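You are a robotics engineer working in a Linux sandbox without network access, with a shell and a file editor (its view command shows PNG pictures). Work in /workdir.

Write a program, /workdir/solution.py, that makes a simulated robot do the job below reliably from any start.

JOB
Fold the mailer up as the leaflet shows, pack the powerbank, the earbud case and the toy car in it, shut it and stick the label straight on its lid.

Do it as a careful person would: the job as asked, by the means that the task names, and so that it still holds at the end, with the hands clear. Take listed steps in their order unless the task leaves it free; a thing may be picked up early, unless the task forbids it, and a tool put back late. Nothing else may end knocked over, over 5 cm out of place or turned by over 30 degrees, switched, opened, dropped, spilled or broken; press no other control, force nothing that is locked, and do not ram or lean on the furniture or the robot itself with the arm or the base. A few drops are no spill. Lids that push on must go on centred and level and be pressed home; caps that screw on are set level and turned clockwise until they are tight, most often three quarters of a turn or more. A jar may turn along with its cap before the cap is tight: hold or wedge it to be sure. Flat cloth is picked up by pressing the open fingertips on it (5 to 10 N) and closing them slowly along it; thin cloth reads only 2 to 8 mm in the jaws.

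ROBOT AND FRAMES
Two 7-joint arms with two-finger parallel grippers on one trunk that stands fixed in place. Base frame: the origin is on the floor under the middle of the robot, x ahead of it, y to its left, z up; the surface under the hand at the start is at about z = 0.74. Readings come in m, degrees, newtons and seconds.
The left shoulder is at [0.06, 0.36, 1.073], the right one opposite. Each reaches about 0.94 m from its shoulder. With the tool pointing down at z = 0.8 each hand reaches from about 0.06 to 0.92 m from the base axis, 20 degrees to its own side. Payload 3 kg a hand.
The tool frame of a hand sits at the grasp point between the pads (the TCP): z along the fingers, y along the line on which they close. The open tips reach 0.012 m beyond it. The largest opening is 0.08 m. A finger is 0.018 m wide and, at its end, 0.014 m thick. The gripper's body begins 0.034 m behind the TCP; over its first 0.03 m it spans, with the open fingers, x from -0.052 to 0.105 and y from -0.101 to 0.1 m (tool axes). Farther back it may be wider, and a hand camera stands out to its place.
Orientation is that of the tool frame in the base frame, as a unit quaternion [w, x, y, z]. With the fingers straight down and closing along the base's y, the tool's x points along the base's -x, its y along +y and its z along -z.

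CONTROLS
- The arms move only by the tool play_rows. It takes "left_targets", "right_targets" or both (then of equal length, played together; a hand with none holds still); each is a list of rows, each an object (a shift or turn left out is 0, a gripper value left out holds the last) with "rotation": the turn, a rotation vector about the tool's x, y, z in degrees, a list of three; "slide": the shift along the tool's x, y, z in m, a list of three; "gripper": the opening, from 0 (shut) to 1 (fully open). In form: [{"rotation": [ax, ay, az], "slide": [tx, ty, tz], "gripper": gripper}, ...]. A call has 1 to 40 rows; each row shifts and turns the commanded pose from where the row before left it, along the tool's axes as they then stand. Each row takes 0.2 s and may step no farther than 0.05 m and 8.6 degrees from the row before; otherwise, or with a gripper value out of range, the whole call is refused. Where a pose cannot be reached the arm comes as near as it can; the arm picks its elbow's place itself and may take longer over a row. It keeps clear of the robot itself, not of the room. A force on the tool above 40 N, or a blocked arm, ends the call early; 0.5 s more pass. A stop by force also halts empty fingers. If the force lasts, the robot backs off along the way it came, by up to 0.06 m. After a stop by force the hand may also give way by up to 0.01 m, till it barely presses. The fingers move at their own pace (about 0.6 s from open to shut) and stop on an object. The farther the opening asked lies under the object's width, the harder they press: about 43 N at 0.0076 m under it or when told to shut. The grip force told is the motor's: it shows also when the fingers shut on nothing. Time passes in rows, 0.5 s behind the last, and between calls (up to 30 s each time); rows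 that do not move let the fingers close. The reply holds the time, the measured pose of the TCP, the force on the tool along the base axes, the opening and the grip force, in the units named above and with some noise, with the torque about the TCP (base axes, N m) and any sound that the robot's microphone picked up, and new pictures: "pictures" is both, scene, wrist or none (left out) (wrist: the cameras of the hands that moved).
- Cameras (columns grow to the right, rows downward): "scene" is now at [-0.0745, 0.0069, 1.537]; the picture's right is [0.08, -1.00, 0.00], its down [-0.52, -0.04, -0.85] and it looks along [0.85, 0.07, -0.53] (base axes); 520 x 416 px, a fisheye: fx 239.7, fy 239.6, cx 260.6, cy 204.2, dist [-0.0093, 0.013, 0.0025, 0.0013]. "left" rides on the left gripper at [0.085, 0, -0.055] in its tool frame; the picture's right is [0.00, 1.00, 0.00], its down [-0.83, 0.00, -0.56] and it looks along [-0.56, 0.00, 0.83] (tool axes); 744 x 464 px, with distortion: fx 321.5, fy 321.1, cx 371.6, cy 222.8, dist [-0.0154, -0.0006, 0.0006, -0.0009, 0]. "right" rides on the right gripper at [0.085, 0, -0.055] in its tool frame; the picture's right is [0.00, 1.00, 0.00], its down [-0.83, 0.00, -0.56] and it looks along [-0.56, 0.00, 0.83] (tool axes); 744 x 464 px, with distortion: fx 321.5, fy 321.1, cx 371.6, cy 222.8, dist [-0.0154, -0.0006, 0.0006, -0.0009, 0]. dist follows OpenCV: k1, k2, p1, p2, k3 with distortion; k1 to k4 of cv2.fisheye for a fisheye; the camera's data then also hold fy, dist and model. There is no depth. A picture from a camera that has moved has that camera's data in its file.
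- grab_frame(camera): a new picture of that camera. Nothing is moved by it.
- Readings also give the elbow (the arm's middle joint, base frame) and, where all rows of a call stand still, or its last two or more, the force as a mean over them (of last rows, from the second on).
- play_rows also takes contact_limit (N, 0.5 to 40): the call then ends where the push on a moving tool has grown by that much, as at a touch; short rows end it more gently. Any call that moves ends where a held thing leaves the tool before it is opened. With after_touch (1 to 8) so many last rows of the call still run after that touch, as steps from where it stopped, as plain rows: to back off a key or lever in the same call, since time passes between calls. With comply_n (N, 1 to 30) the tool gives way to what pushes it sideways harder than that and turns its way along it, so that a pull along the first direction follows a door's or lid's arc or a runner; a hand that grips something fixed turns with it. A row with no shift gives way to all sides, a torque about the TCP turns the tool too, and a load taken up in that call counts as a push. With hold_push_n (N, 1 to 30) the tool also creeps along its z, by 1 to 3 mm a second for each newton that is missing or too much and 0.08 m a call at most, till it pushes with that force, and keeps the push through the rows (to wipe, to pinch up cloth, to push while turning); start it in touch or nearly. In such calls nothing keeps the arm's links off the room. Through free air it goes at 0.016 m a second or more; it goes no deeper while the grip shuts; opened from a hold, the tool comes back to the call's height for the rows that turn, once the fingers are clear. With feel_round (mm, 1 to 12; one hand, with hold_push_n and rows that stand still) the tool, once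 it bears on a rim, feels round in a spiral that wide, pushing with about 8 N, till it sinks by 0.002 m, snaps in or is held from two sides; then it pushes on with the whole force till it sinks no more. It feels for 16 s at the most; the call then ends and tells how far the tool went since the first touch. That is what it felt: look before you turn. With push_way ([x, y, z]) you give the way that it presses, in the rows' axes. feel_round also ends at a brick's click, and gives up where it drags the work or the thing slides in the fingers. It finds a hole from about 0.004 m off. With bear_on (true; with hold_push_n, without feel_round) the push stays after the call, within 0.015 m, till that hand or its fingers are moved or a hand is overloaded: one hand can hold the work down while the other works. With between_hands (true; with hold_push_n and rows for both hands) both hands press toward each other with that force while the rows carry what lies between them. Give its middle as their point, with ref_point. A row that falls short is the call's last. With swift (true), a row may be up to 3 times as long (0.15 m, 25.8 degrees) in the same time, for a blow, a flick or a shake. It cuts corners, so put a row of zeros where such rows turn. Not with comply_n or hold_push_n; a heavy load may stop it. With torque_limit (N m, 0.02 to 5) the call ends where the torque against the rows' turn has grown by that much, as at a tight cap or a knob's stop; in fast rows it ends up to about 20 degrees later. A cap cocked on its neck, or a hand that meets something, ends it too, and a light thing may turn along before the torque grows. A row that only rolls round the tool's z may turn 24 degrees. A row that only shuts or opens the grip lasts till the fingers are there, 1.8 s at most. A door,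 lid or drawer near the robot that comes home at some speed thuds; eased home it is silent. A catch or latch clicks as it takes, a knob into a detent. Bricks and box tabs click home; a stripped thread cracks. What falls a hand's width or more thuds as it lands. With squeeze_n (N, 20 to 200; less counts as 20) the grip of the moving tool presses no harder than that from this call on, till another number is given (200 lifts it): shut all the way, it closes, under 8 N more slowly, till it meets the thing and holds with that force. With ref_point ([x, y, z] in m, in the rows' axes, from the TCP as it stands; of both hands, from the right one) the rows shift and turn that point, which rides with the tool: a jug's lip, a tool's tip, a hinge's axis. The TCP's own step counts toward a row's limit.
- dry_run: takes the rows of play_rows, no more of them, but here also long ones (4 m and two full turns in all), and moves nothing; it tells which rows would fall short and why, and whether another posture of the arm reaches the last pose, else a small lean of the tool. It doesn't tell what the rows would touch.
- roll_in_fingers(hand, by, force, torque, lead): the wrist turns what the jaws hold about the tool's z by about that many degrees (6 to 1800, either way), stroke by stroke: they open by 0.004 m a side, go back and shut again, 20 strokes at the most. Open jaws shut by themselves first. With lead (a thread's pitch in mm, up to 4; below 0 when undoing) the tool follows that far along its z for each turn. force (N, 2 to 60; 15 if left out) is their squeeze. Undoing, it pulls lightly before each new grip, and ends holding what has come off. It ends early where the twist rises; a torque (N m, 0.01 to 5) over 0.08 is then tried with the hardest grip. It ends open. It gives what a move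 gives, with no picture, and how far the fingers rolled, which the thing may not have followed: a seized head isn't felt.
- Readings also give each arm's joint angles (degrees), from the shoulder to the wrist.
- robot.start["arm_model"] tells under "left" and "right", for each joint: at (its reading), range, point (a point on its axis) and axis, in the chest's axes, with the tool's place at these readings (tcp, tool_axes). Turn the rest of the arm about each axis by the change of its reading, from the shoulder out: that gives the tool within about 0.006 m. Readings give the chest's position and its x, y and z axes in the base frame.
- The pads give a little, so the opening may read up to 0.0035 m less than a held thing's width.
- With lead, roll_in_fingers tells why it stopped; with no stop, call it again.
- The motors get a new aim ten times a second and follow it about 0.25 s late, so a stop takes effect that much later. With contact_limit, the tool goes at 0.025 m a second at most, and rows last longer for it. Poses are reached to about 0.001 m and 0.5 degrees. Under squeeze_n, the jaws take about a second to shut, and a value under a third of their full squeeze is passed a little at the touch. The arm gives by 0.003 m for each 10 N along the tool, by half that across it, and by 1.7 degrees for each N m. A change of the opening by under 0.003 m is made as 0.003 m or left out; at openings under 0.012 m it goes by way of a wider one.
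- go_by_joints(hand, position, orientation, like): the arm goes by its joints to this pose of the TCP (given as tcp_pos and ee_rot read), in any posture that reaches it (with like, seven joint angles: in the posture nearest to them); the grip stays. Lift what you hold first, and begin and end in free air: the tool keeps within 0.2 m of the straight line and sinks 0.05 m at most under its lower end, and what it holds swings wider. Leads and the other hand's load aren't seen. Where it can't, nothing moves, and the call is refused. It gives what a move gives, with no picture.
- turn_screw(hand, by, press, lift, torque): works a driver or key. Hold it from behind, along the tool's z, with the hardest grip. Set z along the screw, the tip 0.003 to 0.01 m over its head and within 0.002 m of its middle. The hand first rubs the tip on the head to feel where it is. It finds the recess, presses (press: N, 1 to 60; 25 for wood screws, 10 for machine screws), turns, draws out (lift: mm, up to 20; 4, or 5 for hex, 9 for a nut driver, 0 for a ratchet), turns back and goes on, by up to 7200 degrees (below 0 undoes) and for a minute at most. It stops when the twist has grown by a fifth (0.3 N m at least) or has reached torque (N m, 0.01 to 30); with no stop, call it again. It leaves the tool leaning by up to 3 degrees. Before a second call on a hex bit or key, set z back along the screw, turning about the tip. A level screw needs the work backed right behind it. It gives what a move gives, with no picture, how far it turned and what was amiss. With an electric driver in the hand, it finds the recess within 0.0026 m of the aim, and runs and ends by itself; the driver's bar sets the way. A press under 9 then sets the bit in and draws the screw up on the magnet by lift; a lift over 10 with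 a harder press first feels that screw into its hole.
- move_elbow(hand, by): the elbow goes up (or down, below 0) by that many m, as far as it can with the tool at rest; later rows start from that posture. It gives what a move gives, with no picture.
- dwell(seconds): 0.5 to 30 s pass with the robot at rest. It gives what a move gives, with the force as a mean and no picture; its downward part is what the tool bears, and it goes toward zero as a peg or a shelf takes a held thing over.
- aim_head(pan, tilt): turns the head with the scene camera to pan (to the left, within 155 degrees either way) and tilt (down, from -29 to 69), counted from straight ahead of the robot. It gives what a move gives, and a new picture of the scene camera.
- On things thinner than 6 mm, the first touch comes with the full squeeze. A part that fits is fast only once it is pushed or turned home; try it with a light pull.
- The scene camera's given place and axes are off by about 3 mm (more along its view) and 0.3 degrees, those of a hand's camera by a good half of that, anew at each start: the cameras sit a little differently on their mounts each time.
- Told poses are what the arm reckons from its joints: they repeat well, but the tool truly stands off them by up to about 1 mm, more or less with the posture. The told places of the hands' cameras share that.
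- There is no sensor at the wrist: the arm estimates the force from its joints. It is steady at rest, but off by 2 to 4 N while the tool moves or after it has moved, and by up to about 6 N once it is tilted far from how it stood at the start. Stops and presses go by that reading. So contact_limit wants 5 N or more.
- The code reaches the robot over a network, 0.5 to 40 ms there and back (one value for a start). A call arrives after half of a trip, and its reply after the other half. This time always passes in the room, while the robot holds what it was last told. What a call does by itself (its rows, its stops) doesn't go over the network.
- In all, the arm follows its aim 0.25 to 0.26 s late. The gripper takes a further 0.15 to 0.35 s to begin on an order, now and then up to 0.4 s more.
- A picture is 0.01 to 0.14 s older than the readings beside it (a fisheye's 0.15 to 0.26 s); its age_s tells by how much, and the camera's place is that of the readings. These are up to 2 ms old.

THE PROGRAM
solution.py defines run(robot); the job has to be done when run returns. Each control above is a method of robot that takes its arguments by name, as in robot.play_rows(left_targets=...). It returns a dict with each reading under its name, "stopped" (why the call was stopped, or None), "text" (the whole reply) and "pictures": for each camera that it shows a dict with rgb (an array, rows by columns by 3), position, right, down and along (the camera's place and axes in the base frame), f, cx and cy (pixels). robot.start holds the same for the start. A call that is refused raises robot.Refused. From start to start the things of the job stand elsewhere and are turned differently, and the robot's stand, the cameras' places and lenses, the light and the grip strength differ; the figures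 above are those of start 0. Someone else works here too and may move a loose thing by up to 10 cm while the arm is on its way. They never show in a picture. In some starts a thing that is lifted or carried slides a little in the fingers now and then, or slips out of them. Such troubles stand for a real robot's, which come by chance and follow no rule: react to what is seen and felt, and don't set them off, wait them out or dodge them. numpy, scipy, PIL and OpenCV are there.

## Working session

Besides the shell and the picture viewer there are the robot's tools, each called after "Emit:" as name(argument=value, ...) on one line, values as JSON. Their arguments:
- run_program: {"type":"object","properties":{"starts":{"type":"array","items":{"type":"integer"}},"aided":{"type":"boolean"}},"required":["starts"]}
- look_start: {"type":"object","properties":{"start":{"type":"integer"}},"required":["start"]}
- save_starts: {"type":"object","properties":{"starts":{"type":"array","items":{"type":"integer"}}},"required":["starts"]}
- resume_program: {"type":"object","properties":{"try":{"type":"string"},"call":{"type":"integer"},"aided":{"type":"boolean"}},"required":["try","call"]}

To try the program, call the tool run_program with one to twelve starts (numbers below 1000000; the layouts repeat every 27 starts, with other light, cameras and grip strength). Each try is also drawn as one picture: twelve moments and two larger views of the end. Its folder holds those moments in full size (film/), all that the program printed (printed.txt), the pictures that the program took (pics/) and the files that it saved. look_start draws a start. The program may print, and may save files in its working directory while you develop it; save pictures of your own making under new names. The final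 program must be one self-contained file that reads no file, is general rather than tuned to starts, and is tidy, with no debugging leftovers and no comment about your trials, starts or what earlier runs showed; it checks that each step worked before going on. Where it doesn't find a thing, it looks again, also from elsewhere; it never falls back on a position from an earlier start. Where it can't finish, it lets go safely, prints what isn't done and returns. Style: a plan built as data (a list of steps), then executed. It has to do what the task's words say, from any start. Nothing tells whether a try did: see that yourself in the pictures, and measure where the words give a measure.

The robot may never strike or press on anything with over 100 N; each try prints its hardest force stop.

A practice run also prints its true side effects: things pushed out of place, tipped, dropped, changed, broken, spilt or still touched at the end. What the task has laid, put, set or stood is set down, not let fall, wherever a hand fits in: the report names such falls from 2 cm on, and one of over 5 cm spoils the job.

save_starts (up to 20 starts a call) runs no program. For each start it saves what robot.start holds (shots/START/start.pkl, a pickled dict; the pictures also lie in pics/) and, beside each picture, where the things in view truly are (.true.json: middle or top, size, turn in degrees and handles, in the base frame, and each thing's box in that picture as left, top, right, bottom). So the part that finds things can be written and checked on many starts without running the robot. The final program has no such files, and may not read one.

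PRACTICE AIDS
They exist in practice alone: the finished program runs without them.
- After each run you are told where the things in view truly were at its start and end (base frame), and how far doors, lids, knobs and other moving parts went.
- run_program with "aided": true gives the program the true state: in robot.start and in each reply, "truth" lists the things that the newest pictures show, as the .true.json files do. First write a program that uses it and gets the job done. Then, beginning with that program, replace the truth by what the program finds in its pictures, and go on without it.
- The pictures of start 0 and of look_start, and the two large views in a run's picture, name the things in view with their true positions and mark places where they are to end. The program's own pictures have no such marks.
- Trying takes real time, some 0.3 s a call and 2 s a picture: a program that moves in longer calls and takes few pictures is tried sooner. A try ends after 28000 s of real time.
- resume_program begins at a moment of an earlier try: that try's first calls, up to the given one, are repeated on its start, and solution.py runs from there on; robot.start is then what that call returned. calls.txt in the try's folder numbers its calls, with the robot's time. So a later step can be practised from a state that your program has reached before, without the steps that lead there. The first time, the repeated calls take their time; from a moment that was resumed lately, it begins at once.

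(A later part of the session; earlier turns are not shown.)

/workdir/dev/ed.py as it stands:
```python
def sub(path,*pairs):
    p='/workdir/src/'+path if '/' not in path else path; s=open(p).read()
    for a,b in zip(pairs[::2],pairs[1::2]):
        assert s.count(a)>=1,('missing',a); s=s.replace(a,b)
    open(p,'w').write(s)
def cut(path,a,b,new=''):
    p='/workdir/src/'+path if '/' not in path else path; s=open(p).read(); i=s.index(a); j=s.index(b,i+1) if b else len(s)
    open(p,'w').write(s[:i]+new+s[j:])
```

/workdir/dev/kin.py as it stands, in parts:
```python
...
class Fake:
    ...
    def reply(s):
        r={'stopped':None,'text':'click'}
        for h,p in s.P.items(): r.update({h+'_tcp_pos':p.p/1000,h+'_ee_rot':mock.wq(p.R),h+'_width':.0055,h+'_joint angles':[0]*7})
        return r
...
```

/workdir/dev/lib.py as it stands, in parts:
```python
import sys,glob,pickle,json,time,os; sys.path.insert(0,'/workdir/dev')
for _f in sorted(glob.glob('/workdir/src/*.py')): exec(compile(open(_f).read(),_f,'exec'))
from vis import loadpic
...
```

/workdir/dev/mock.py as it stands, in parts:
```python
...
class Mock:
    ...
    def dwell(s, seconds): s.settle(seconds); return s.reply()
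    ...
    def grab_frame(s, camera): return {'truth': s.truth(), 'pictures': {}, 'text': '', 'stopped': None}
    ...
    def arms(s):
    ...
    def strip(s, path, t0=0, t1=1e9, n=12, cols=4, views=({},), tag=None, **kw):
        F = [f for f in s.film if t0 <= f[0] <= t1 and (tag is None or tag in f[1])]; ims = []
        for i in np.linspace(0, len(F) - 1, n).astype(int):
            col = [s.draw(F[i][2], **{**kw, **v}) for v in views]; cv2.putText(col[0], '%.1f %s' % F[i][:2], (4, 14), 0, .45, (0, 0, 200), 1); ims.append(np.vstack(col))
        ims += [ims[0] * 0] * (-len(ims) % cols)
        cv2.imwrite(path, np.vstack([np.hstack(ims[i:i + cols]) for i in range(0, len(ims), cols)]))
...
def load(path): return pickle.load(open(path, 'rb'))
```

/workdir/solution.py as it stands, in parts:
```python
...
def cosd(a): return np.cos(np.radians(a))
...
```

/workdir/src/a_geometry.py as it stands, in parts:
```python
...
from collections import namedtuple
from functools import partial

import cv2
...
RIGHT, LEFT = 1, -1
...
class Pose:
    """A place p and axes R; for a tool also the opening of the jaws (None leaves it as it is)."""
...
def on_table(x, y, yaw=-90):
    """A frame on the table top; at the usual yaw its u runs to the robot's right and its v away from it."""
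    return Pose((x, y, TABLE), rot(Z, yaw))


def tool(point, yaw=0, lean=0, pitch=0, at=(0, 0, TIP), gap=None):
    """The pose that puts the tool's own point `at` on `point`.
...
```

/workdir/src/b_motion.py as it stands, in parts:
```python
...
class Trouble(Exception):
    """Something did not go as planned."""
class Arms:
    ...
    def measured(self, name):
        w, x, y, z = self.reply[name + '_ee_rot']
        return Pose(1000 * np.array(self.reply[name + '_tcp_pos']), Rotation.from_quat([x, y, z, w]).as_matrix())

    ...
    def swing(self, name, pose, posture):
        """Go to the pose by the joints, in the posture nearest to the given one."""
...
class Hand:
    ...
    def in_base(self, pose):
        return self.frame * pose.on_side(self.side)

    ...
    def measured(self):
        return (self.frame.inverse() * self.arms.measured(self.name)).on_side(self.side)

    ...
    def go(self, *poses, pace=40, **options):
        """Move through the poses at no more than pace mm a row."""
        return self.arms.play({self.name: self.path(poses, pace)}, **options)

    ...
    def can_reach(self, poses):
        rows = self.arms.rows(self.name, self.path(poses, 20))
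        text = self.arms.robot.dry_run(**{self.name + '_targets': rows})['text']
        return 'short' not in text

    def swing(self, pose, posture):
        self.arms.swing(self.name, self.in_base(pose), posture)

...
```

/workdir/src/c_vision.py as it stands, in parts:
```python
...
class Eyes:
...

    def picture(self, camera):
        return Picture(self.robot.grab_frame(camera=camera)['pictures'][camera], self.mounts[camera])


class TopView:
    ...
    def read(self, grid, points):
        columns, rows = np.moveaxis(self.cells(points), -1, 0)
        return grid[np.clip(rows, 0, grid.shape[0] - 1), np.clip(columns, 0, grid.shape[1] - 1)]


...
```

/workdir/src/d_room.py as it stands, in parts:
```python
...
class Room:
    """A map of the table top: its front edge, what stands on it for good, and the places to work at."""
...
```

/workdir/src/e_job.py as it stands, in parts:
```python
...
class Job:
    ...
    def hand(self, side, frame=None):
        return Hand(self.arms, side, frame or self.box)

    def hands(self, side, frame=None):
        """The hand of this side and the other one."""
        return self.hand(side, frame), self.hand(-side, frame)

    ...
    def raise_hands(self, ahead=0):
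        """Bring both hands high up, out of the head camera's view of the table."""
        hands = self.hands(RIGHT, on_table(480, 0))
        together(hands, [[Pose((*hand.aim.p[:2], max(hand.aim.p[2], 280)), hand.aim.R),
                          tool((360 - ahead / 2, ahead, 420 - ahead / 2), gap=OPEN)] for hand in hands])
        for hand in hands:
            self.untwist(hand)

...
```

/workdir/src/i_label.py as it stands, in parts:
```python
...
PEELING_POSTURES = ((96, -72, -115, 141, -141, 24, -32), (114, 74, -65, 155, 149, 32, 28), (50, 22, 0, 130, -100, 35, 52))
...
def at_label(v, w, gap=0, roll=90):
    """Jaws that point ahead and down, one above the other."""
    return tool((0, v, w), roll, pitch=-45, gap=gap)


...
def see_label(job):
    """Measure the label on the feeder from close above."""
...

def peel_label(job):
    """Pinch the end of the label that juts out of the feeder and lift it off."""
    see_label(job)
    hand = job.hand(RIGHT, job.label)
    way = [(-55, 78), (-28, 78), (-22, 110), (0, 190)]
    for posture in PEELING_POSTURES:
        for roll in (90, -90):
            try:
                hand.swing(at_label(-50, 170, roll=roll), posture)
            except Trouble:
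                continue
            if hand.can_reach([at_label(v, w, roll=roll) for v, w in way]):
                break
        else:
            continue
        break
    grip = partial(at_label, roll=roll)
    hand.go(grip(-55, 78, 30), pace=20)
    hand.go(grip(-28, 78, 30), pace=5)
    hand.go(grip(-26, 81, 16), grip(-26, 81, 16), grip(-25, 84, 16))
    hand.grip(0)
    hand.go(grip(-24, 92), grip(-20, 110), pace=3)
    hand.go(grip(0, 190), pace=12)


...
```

```bash
cd /workdir && cat > dev/harness.py <<'EOF'


# ============ dev harness
import pickle, base64, time, traceback, zlib
np.set_printoptions(precision=1, suppress=True, linewidth=200)
def log(*a):
    with open('log.txt', 'a') as f: print(*a, file=f)
SKIP = ('stops so far', 'clock', 'left_', 'right_', 'left joints', 'right joints', 'chest', 'head pan')
class Spy:
    def __init__(s, r): s.r, s.Refused, s.start, s.n, s.peak, s.trace = r, r.Refused, r.start, CFG.get('call', 0), 0, []
    def __getattr__(s, name):
        def call(**k):
            s.n += 1
            try: out = getattr(s.r, name)(**k)
            except s.Refused as e: log('  ! refused', s.n, name, str(e)[:300]); raise
            if name != 'grab_frame':
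                e = [l[:330] for l in out['text'].split('\n') if l.strip() and not l.startswith(SKIP)]
                if e and name != 'go_by_joints' or out.get('stopped'): log('  !', s.n, name, e)
            if 'left_tcp_pos' in out:
                s.trace.append((s.n, STEP[0], {k: v for k, v in out.items() if k not in ('pictures', 'truth', 'text')}))
                if CFG.get('film') and name == 'play_rows':
                    for c in CFG['film'].split(): s.r.grab_frame(camera=c); s.n += 1
            elif 'truth' in out and out['truth']: TRUTH.update({t['name']: t for t in out['truth']})
            return out
        return call
STEP, TRUTH, DATA = [''], {}, []
ab = lambda n: ''.join(w[0] for w in n.split()).upper()
def show(box, angles):
    return '(%.1f %.1f %.1f) ' % (*box.p[:2], box.yaw) + ' '.join('%s=%.0f' % (ab(n), a) for n, a in angles.items() if abs(a) > 1.5)
def true_state(job):
    box, angles = job.box, dict(job.angles)
    if 'mailer' in TRUTH:
        t = TRUTH['mailer']
        box = on_table(*np.array(t['centre'][:2]) * 1000, t['yaw']) * Pose((0, -59 * (1 - cosd(t['tilt'])), 0))
        angles['base'] = t['tilt']
    angles.update({n[7:]: t['now'] for n, t in TRUTH.items() if n.startswith('mailer ') and 'now' in t})
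    return box, angles
_measure, _picture = Job.measure, Eyes.picture
SHOTS = []
def picture(s, camera):
    p = _picture(s, camera); SHOTS.append((camera, s.robot.n, p.data)); return p
Eyes.picture = picture
def measure(job, *a, **k):
    TRUTH.clear(); SHOTS.clear(); before = (job.box.p, job.box.yaw, dict(job.angles)); t0 = time.process_time(); failed = None
    if CFG.get('vision'):
        try: _measure(job, *a, **k)
        except Trouble as e:
            failed = e; log('    vision trouble', e)
        log('    seen', show(job.box, job.angles), '%.1fs' % (time.process_time() - t0), getattr(job, 'note', ''))
    else:
        for c in k.get('cameras', ('left', 'right')): job.eyes.picture(c)
    if TRUTH:
        if 'mailer' not in TRUTH or sum(n.startswith('mailer ') for n in TRUTH) < 16: job.eyes.picture('scene')
        box, angles = true_state(job)
        log('    true', show(box, angles), '' if 'mailer' in TRUTH else 'NO POSE', [ab(n) for n in CREASES if 'mailer ' + n not in TRUTH] or '')
        if CFG.get('truth', True): job.box, job.angles = box, {n: angles[n] for n in job.angles}
    DATA.append(dict(step=STEP[0], before=before, args=a, truth=dict(TRUTH), hands={h: (job.arms.measured(h).p, job.arms.measured(h).R, job.arms.reply[h + '_width']) for h in SIDE.values()},
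                     shots=[(c, n, {**d, 'rgb': cv2.imencode('.png', d['rgb'])[1]}) for c, n, d in SHOTS]))
    pickle.dump(DATA[-1], open('look%02d.pkl' % len(DATA), 'wb'))
    if failed and not (TRUTH and CFG.get('truth', True)): raise failed
Job.measure = measure
P2 = lambda f: f and (f.p, f.R)
def state(job):
    return dict(box=P2(job.box), label=P2(job.label), angles=job.angles, things={t.name: P2(f) for t, f in job.things.items()},
                mounts={n: P2(f) for n, f in job.eyes.mounts.items()},
                room=job.room and {k: P2(v) for k, v in vars(job.room).items() if isinstance(v, Pose)})
_init, _perform, _run = Job.__init__, perform, run
def init(job, robot):
    if 'left_tcp_pos' not in robot.start: robot.start = robot.dwell(seconds=0.5)
    _init(job, robot)
    if CFG.get('state'):
        s = pickle.loads(base64.b64decode(CFG['state'])); P = lambda t: t and Pose(*t)
        job.box, job.label = P(s['box']), P(s['label']); job.angles.update(s['angles'])
        job.things = {t: P(s['things'][t.name]) for t in THINGS if t.name in s['things']}
        job.eyes.mounts.update({n: P(f) for n, f in s.get('mounts', {}).items()})
        job.room = Room.__new__(Room); vars(job.room).update({k: P(v) for k, v in (s.get('room') or {}).items()})
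    exec(CFG.get('setup', ''), globals(), {'job': job})
Job.__init__ = init
def perform(job, step):
    r = job.arms.robot; STEP[0] = step.name; k = len(r.trace)
    log('==', step.name, 'call', r.n, 't%.0f' % job.arms.reply['clock'])
    pickle.dump(state(job), open('state%04d.pkl' % r.n, 'wb'))
    try: _perform(job, step)
    except Trouble as e:
        log('  TROUBLE', str(e)[:200], [(f.name, f.lineno) for f in traceback.extract_tb(e.__traceback__)[2:5]],
            *['%s %s J%s' % (h.name[0], h.measured.p, np.round(job.arms.reply[h.name + '_joint angles']).astype(int).tolist()) for h in job.hands(RIGHT, job.box or on_table(480, 0))]); raise
    finally:
        pickle.dump(r.trace, open('trace.pkl', 'wb')); pickle.dump(state(job), open('state%04d.pkl' % r.n, 'wb'))
    if step.action is survey: log('    edge', job.room.edge, *[f.p[:2] for f in (job.room.at_edge, job.room.for_back_fold, job.room.for_work, job.box)], '%.0f' % job.box.yaw)
def run(robot):
    exec(CFG.get('plan', ''), globals())
    try: _run(Spy(robot))
    except Trouble: pass
    except Exception: log(traceback.format_exc())
    log('END')
def steps(a='', b=None):
    i = next(i for i, s in enumerate(PLAN) if s.name.startswith(a)); j = next(i for i, s in enumerate(PLAN) if s.name.startswith(b)) if b else 99
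    return PLAN[i:j + 1]
EOF
cat > build <<'EOF'
#!/usr/bin/env python3
"""./build final | ./build [vision=1] [truth=0] [from=RUN:CALL] [plan="PLAN[:]=steps('a','b')"] [setup=code] [film='scene'] [extra=file]"""
import sys,glob,base64
src=''.join(open(f).read() for f in sorted(glob.glob('/workdir/src/*.py')))
if sys.argv[1:]!=['final']:
    cfg=dict(a.split('=',1) for a in sys.argv[1:])
    for k in ('vision','truth','call'):
        if k in cfg: cfg[k]=int(cfg[k])
    if 'from' in cfg:
        run,call=cfg.pop('from').split(':'); d,=glob.glob(f'/workdir/runs/{run}') or glob.glob(f'/workdir/runs/{run}*'); cfg['call']=int(call)
        cfg['state']=base64.b64encode(open(d+'/state%04d.pkl'%int(call),'rb').read()).decode()
    src+='\nCFG = '+repr(cfg)+open('/workdir/dev/harness.py').read()
    if 'extra' in cfg: src+=open(cfg['extra']).read()
compile(src,'s','exec'); open('/workdir/solution.py','w').write(src)
EOF
chmod +x build; python3 - <<'EOF'
import pickle
L=pickle.load(open('/workdir/dev/lay.pkl','rb')); print(type(L)); print(L[25]); print(L[1])
EOF
cat runs/044*/log.txt | tail -5; cat runs/047*/log.txt | tail -30
```

```text
<class 'dict'>
{'edge': np.float64(0.321), 'blank': (0.426, 0.036, -91.0), 'feeder': (0.604, -0.24, -58.0), 'label': (0.57, -0.261, -58.0), 'bank': (0.518, 0.45, 143.0), 'case': (0.543, 0.284, 46.0), 'car': (0.377, 0.463, 3.0)}
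{'edge': np.float64(0.315), 'blank': (0.504, 0.02, -100.0), 'feeder': None, 'label': (0.468, -0.353, -94.0), 'bank': (0.705, 0.308, 150.0), 'case': (0.401, 0.384, 15.0), 'car': (0.436, 0.502, -36.0)}
     >  BW=91 FW=89 LLW=89 L=91 RLW=89 [[0.467, 0.018, 0.741], -88.0, 0]
     >  BW=91 FW=89 LLW=89 L=91 RLW=89 [[0.467, 0.018, 0.741], -88.0, 0]
     >  BW=91 FW=89 LLW=89 L=91 RLW=89 TF=88 [[0.467, 0.018, 0.741], -88.0, 0]
     >  BW=91 FW=89 L=91 RLW=89 TF=88 
dict_values([{'name': 'label', 'centre': [0.57, -0.261, 0.815], 'size': [0.062, 0.086, 0.0], 'yaw': -58.0, 'tilt': 0, 'foot_top_z': [0.814, 0.816]}, {'name': 'mailer left wall top', 'centre': [0.463, 0.118, 0.805], 'moves': 'turns', 'axis': [1.0, 0.03, 0.0], 'pivot': [0.463, 0.122, 0.805], 'now': 80.7, 'shut_open': [90.0, 0.0]}, {'name': 'mailer left outer wall', 'centre': [0.463, 0.121, 0.773], 'moves': 'turns', 'axis': [1.0, 0.03, 0.0], 'pivot': [0.463, 0.121, 0.741], 'now': 89.6, 'shut_open': [90.0, 0.0]}, {'name': 'mailer left inner wall', 'centre': [0.463, 0.114, 0.775], 'handles': [[0.463, 0.114, 0.751]], 'moves': 'turns', 'axis': [1.0, 0.03, 0.0], 'pivot': [0.463, 0.115, 0.806], 'now': 98.6, 'shut_open': [90.0, 0.0]}, {'name': 'mailer right wall top', 'centre': [0.47, -0.082, 0.805], 'moves': 'turns', 'axis': [-1.0, -0.03, 0.0], 'pivot': [0.47, -0.086, 0.805], 'now': 80.4, 'shut_open': [90.0, 0.0]}, {'name': 'label feeder', 'centre': [0.604, -0.24, 0.777], 'size': [0.12, 0.118, 0.075], 'yaw': -58.0, 'tilt': 0, 'foot_top_z': [0.74, 0.815]}, {'name': 'mailer right outer wall', 'centre': [0.47, -0.085, 0.773], 'moves': 'turns', 'axis': [-1.0, -0.03, 0.0], 'pivot': [0.47, -0.085, 0.741], 'now': 89.6, 'shut_open': [90.0, 0.0]}, {'name': 'mailer right lid wing', 'centre': [0.47, -0.074, 0.779], 'handles': [[0.459,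 -0.075, 0.756]], 'moves': 'turns', 'axis': [1.0, 0.03, 0.04], 'pivot': [0.472, -0.074, 0.802], 'now': 89.1, 'shut_open': [90.0, 0.0]}, {'name': 'mailer right inner wall', 'centre': [0.47, -0.078, 0.775], 'handles': [[0.47, -0.078, 0.751]], 'moves': 'turns', 'axis': [-1.0, -0.03, 0.0], 'pivot': [0.47, -0.079, 0.806], 'now': 98.8, 'shut_open': [90.0, 0.0]}, {'name': 'mailer lid', 'centre': [0.467, 0.018, 0.802], 'moves': 'turns', 'axis': [0.03, -1.0, 0.0], 'pivot': [0.524, 0.02, 0.804], 'now': 91.1, 'shut_open': [90.0, 0.0]}, {'name': 'mailer tuck flap', 'centre': [0.41, 0.016, 0.772], 'handles': [[0.41, 0.016, 0.752]], 'moves': 'turns', 'axis': [0.03, -1.0, 0.0], 'pivot': [0.41, 0.016, 0.8], 'now': 88.5, 'shut_open': [90.0, 0.0]}, {'name': 'mailer front wall', 'centre': [0.407, 0.016, 0.773], 'moves': 'turns', 'axis': [-0.03, 1.0, 0.0], 'pivot': [0.408, 0.016, 0.741], 'now': 89.2, 'shut_open': [90.0, 0.0]}, {'name': 'mailer back wall', 'centre': [0.525, 0.02, 0.773], 'moves': 'turns', 'axis': [0.03, -1.0, 0.0], 'pivot': [0.526, 0.02, 0.741], 'now': 91.2, 'shut_open': [90.0, 0.0]}])
== lay_label 647.4
     >  BW=91 FW=89 LLW=89 L=91 RLW=89 TF=88 [[0.467, 0.018, 0.741], -88.0, 0]
 t655 L[-198.2 -0.3 195.4] f[2 -0 0] w0 R[0.6 -10.0 138.4] f[1 -1 1] w0 Jl[15 -8 -4 152 57 42 -123] Jr[152 -58 -101 138 -120 76 29]
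     >  BW=91 FW=89 L=91 [[0.467, 0.018, 0.741], -88.0, 0]
{'name': 'label', 'centre': [0.484, 0.018, 0.847], 'size': [0.062, 0.086, 0.0], 'yaw': -88.0, 'tilt': 50, 'foot_top_z': [0.815, 0.88]}
 t656 L[-198.2 -0.2 195.4] f[2 -0 0] w0 R[0.7 -12.4 124.2] f[1 -1 1] w0 Jl[15 -8 -4 152 57 42 -123] Jr[154 -59 -103 138 -122 76 30]
     >  BW=91 FW=89 L=91 [[0.467, 0.018, 0.741], -88.0, 0]
{'name': 'label', 'centre': [0.485, 0.018, 0.836], 'size': [0.062, 0.086, 0.0], 'yaw': -88.0, 'tilt': 44, 'foot_top_z': [0.806, 0.866]}
 t659 L[-198.2 -0.2 195.4] f[2 -0 0] w0 R[0.4 -25.8 107.5] f[2 0 -0] w0 Jl[15 -8 -4 152 57 42 -123] Jr[155 -59 -105 139 -123 77 33]
     >  BW=91 FW=89 L=91 [[0.467, 0.018, 0.741], -88.0, 0]
{'name': 'label', 'centre': [0.477, 0.018, 0.827], 'size': [0.062, 0.086, 0.0], 'yaw': -88.0, 'tilt': 29, 'foot_top_z': [0.806, 0.849]}
 t663 L[-198.2 -0.2 195.4] f[2 -1 0] w0 R[1.2 -32.1 82.8] f[2 -1 0] w0 Jl[15 -8 -4 152 57 42 -123] Jr[158 -61 -108 139 -126 78 35]
     >  BW=91 FW=89 L=91 [[0.467, 0.018, 0.741], -88.0, 0]
{'name': 'label', 'centre': [0.473, 0.017, 0.814], 'size': [0.062, 0.086, 0.0], 'yaw': -88.0, 'tilt': 2, 'foot_top_z': [0.803, 0.824]}
 t664 L[-198.2 -0.2 195.4] f[2 -1 0] w0 R[0.9 -24.5 90.6] f[2 -0 -0] w20 Jl[15 -8 -4 152 57 42 -123] Jr[157 -61 -107 138 -125 77 34]
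     >  BW=91 FW=89 L=91 [[0.468, 0.018, 0.741], -88.0, 0]
{'name': 'label', 'centre': [0.473, 0.017, 0.815], 'size': [0.062, 0.086, 0.0], 'yaw': -88.0, 'tilt': 1, 'foot_top_z': [0.804, 0.825]}
 t666 L[-198.2 -0.2 195.3] f[2 -1 0] w0 R[0.9 -31.2 93.4] f[2 1 -1] w20 Jl[15 -8 -4 152 57 42 -123] Jr[156 -60 -106 139 -125 78 34]
     >  BW=91 FW=89 LLW=89 L=91 [[0.464, 0.018, 0.741], -89.0, 0]
{'name': 'label', 'centre': [0.468, 0.016, 0.816], 'size': [0.062, 0.086, 0.0], 'yaw': -89.0, 'tilt': 23, 'foot_top_z': [0.804, 0.828]}
 t667 L[-198.2 -0.3 195.4] f[2 -1 0] w0 R[0.7 -41.2 94.5] f[1 1 -1] w20 Jl[15 -8 -4 152 57 42 -123] Jr[157 -60 -106 140 -124 79 35]
     >  BW=91 FW=89 L=91 [[0.454, 0.017, 0.741], -90.0, 0]
{'name': 'label', 'centre': [0.458, 0.015, 0.817], 'size': [0.062, 0.086, 0.0], 'yaw': -90.0, 'tilt': 24, 'foot_top_z': [0.804, 0.829]}
 t670 L[-198.2 -0.2 195.4] f[2 -1 0] w0 R[1.0 -62.0 95.6] f[2 0 0] w20 Jl[15 -8 -4 152 57 42 -123] Jr[157 -60 -105 142 -123 80 37]
     >  BW=91 FW=89 L=91 [[0.451, 0.016, 0.741], -90.0, 0]
{'name': 'label', 'centre': [0.454, 0.015, 0.804], 'size': [0.062, 0.086, 0.0], 'yaw': -90.0, 'tilt': 2, 'foot_top_z': [0.802, 0.806]}
 t674 L[-198.2 -0.2 195.3] f[2 -0 1] w0 R[0.8 -73.2 123.0] f[1 0 -0] w20 Jl[15 -8 -4 152 57 42 -123] Jr[155 -58 -100 144 -120 82 36]
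     >  BW=91 FW=89 L=91 [[0.451, 0.016, 0.741], -90.0, 0]
{'name': 'label', 'centre': [0.454, 0.015, 0.804], 'size': [0.062, 0.086, 0.0], 'yaw': -90.0, 'tilt': 2, 'foot_top_z': [0.802, 0.806]}
```

```bash
cd /workdir && cat > dev/x.py <<'EOF'

def probe(job):
    job.box = on_table(480, 0); job.raise_hands()
    h = job.hand(RIGHT); r = job.arms.robot.r
    for poses in ([tool((200, 0, 200))], [tool((200, 0, 200)), tool((200, 800, 200))], [tool((-360, 0, 420))], [tool((200, -400, 100))], [tool((200, 0, 200), 90, pitch=-80)]):
        rows = job.arms.rows('right', [h.in_base(p) for p in poses])
        out = r.dry_run(right_targets=rows); log({k: v for k, v in out.items() if k not in ('truth', 'pictures')})
    try: h.go(tool((-360, 0, 420)))
    except Trouble as e: log('T', e)
    log(job.arms.reply['text'])
    try: h.swing(tool((200, 0, 300)), UPRIGHT_POSTURE)
    except Trouble as e: log('T', e)
    log(job.arms.reply['text'])
PLAN[:] = [Step('probe', probe)]
EOF
./build extra=dev/x.py
```

```text
(no output)
```

Emit:
run_program(starts=[25], aided=true)

```text
start 25: the program ran to its end; ended at 10 s after 8 calls; force stops 1, the hardest at 52 N; side effects: none; picture: runs/049_start25/film.png
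truly, at the start (base frame, m): mailer middle [0.426, 0.036, 0.741], turned -91.0 degrees; powerbank middle [0.518, 0.45, 0.75], turned 143.0 degrees; mailer inside top [0.43, 0.036, 0.743], turned -91.0 degrees; earbud case middle [0.543, 0.284, 0.751], turned 46.0 degrees; toy car middle [0.377, 0.463, 0.752], turned 3.0 degrees; label middle [0.57, -0.261, 0.815], turned -58.0 degrees; mailer lid middle [0.605, 0.033, 0.741], turned to -0.0 degrees (shut 90.0, open 0.0); mailer back wall middle [0.516, 0.035, 0.741], turned to -0.0 degrees (shut 90.0, open 0.0); mailer right lid wing middle [0.604, -0.082, 0.741], turned to 0.0 degrees (shut 90.0, open 0.0); mailer right back ear middle [0.513, -0.092, 0.741], turned to 0.0 degrees (shut 90.0, open 0.0); mailer tuck flap middle [0.691, 0.032, 0.741], turned to -0.0 degrees (shut 90.0, open 0.0); mailer left lid wing middle [0.608, 0.148, 0.741], turned to 0.0 degrees (shut 90.0, open 0.0); mailer left back ear middle [0.517, 0.161, 0.741], turned to 0.0 degrees (shut 90.0, open 0.0); mailer right outer wall middle [0.424, -0.099, 0.741], turned to -0.0 degrees (shut 90.0, open 0.0); mailer right wall top middle [0.423, -0.134, 0.741], turned to 0.0 degrees (shut 90.0, open 0.0); label feeder middle [0.604, -0.24, 0.777], turned -58.0 degrees
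truly, at the end (base frame, m): mailer middle [0.426, 0.036, 0.741], turned -91.0 degrees; powerbank middle [0.518, 0.45, 0.75], turned 143.0 degrees; mailer inside top [0.43, 0.036, 0.743], turned -91.0 degrees; earbud case middle [0.543, 0.284, 0.751], turned 46.0 degrees; toy car middle [0.377, 0.463, 0.752], turned 3.0 degrees; label middle [0.57, -0.261, 0.815], turned -58.0 degrees; label feeder middle [0.604, -0.24, 0.777], turned -58.0 degrees; mailer right inner wall middle [0.422, -0.168, 0.741], turned to 0.0 degrees (shut 90.0, open 0.0); mailer right wall top middle [0.423, -0.134, 0.741], turned to 0.0 degrees (shut 90.0, open 0.0); mailer right back ear middle [0.513, -0.092, 0.741], turned to 0.0 degrees (shut 90.0, open 0.0); mailer right outer wall middle [0.424, -0.099, 0.741], turned to -0.0 degrees (shut 90.0, open 0.0); mailer right lid wing middle [0.604, -0.082, 0.741], turned to 0.0 degrees (shut 90.0, open 0.0); mailer right front ear middle [0.335, -0.089, 0.741], turned to -0.0 degrees (shut 90.0, open 0.0); mailer back wall middle [0.516, 0.035, 0.741], turned to -0.0 degrees (shut 90.0, open 0.0); mailer lid middle [0.605, 0.033, 0.741], turned to -0.0 degrees (shut 90.0, open 0.0); mailer front wall middle [0.336, 0.037, 0.741], turned to -0.0 degrees (shut 90.0, open 0.0)
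truly, parts that move: mailer lid turns from 90 (shut) to 0 (open) degrees: -0 at the start, -0 to -0 on the way, -0 at the end; mailer back wall turns from 90 (shut) to 0 (open) degrees: -0 at the start, -0 to -0 on the way, -0 at the end; mailer right lid wing turns from 90 (shut) to 0 (open) degrees: 0 at the start, 0 to 0 on the way, 0 at the end; mailer right back ear turns from 90 (shut) to 0 (open) degrees: 0 at the start, 0 to 0 on the way, 0 at the end; mailer tuck flap turns from 90 (shut) to 0 (open) degrees: -0 at the start, -0 to -0 on the way, -0 at the end; mailer left lid wing turns from 90 (shut) to 0 (open) degrees: 0 at the start, 0 to 0 on the way, 0 at the end; mailer left back ear turns from 90 (shut) to 0 (open) degrees: 0 at the start, 0 to 0 on the way, 0 at the end; mailer right outer wall turns from 90 (shut) to 0 (open) degrees: -0 at the start, -0 to -0 on the way, -0 at the end
```

```bash
cd /workdir && ./last 900
```

```text
/workdir/runs/049_start25
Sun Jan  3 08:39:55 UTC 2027
== probe call 0 t0
{'stopped': None, 'text': 'every row is in reach', 'every row is in reach': ''}
{'stopped': None, 'text': 'right hand would fall short: row 2 (row 2: the arm is stretched; short by 0.434 m and 0.0 degrees; no clear posture reaches the last pose from here)', 'right hand would fall short': 'row 2 (row 2: the arm is stretched; short by 0.434 m and 0.0 degrees; no clear posture reaches the last pose from here)'}
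{'stopped': None, 'text': 'right hand would fall short: row 1 (row 1: the arm would meet the other arm; short by 0.144 m and 0.0 degrees; no clear posture reaches the last pose from here)', 'right hand would fall short': 'row 1 (row 1: the arm would meet the other arm; short by 0.144 m and 0.0 degrees; no clear posture reaches the last pose from here)'}
{'stopped': None, 'text': 'right hand would fall short: row 1 (row 1: joint 2, 4 at its end (1 is at the shoulder); short by 0.237 m and 0.0 degrees; no clear posture reaches the last pose from here; it does with the tool turned by [-15.0, 0.0, 0.0] degrees about the base axes)', 'right hand would fall short': 'row 1 (row 1: joint 2, 4 at its end (1 is at the shoulder); short by 0.237 m and 0.0 degrees; no clear posture reaches the last pose from here; it does with the tool turned by [-15.0, 0.0, 0.0] degrees about the base axes)'}
{'stopped': None, 'text': 'every row is in reach', 'every row is in reach': ''}
  ! 2 play_rows ['right hand out of reach, approached as far as the arm can: row 15 (row 15: the arm would meet the other arm; short by 0.02 m and 0.0 degrees)', 'stopped in row 15 (left hand): the force on the tool passed its limit at 52 N (the readings are from after the stop) (hand on the other arm); the commanded pose is now the measured one']
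T stopped in row 15 (left hand): the force on the tool passed its limit at 52 N (the readings are from after the stop) (hand on the other arm); the commanded pose is now the measured one
clock: 7.3
left_tcp_pos: [0.481, 0.3719, 1.1716]
left_ee_rot: [-0.003, -0.015, 1.0, -0.022]
left_ft_force: [0.1, 1.2, 0.4]
left_ft_torque: [-0.24, 0.02, 0.01]
left_width: 0.0799
left_grip_force: 0.0
left_joint angles: [-7.5, -24.9, 4.0, 129.1, 4.3, 76.3, -3.2]
left_elbow: [0.0029, 0.3471, 1.3941]
right_tcp_pos: [0.4849, 0.1715, 1.1733]
right_ee_rot: [0.002, 0.001, 1.0, 0.017]
right_ft_force: [0.3, 0.5, -0.5]
right_ft_torque: [-0.11, -0.05, -0.09]
right_width: 0.0799
right_grip_force: 0.1
right_joint angles: [15.0, 30.4, 51.2, 72.8, -22.5, 85.4, 63.3]
right_elbow: [0.2411, -0.2449, 1.32]
right hand out of reach, approached as far as the arm can: row 15 (row 15: the arm would meet the other arm; short by 0.02 m and 0.0 degrees)
right joints allow a turn about the tool's z of: [60.0, -280.0]
chest position: [0.0001, 0.0, 1.0732]
chest axes: [[1.0, 0.0001, 0.0], [-0.0001, 1.0, 0.0002], [0.0, -0.0002, 1.0]]
head pan, tilt: [3.8, 45.3]
stops so far: 1, the hardest at 52 N
stopped in row 15 (left hand): the force on the tool passed its limit at 52 N (the readings are from after the stop) (hand on the other arm); the commanded pose is now the measured one
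clock: 9.9
left_tcp_pos: [0.4805, 0.3728, 1.1719]
left_ee_rot: [-0.002, -0.014, 1.0, -0.017]
left_ft_force: [-0.2, -0.4, -0.3]
left_ft_torque: [-0.05, 0.01, -0.01]
left_width: 0.0799
left_grip_force: 0.1
left_joint angles: [-7.6, -25.0, 4.2, 129.2, 3.9, 76.2, -3.1]
left_elbow: [0.002, 0.3459, 1.3939]
right_tcp_pos: [0.4796, -0.2005, 1.0527]
right_ee_rot: [0.0, 0.002, 1.0, 0.002]
right_ft_force: [-1.5, 0.1, 0.7]
right_ft_torque: [-0.13, -0.03, -0.07]
right_width: 0.0799
right_grip_force: 0.1
right_joint angles: [3.2, -16.4, 16.8, 138.6, 5.8, 57.2, 16.4]
right_elbow: [0.0451, -0.3368, 1.398]
chest position: [-0.0, 0.0001, 1.0732]
chest axes: [[1.0, -0.0001, 0.0001], [0.0001, 1.0, -0.0001], [-0.0001, 0.0001, 1.0]]
head pan, tilt: [3.8, 45.3]
stops so far: 1, the hardest at 52 N
END
```

```bash
cd /workdir && cat > dev/t.py <<'EOF'
from ed import *
sub('b_motion.py', """        text = self.arms.robot.dry_run(**{self.name + '_targets': rows})['text']
        return 'short' not in text""", """        return 'every row is in reach' in self.arms.robot.dry_run(**{self.name + '_targets': rows})['text']""")
sub('e_prepare.py', """    job.raise_hands()
    picture""", """    job.raise_hands()
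    job.eyes.face_table()
    picture""")
sub('c_vision.py', """    def picture(self, camera):""", """    def face_table(self):
        self.robot.aim_head(pan=8, tilt=48)

    def picture(self, camera):""")
cut('i_label.py', 'def peel_label', "    hand.go(grip(-55, 78, 30)", '''def face_feeder(hand):
    """Put the arm in a posture from which it reaches the label. Gives the roll of the jaws that goes with it."""
    for posture, roll in product(PEELING_POSTURES, (90, -90)):
        with suppress(Trouble):
            hand.swing(at_label(-50, 170, roll=roll), posture)
            if hand.can_reach([at_label(v, w, roll=roll) for v, w in ((-55, 78), (-28, 78), (-22, 110), (0, 190))]):
                return roll
    raise Trouble('the feeder is out of reach')


def peel_label(job):
    """Pinch the end of the label that juts out of the feeder and lift it off."""
    see_label(job)
    hand = job.hand(RIGHT, job.label)
    grip = partial(at_label, roll=face_feeder(hand))
''')
sub('a_geometry.py', 'from functools import partial\n', 'from contextlib import suppress\nfrom functools import partial\nfrom itertools import product\n')
EOF
python3 dev/t.py; ./build
```

```text
(no output)
```

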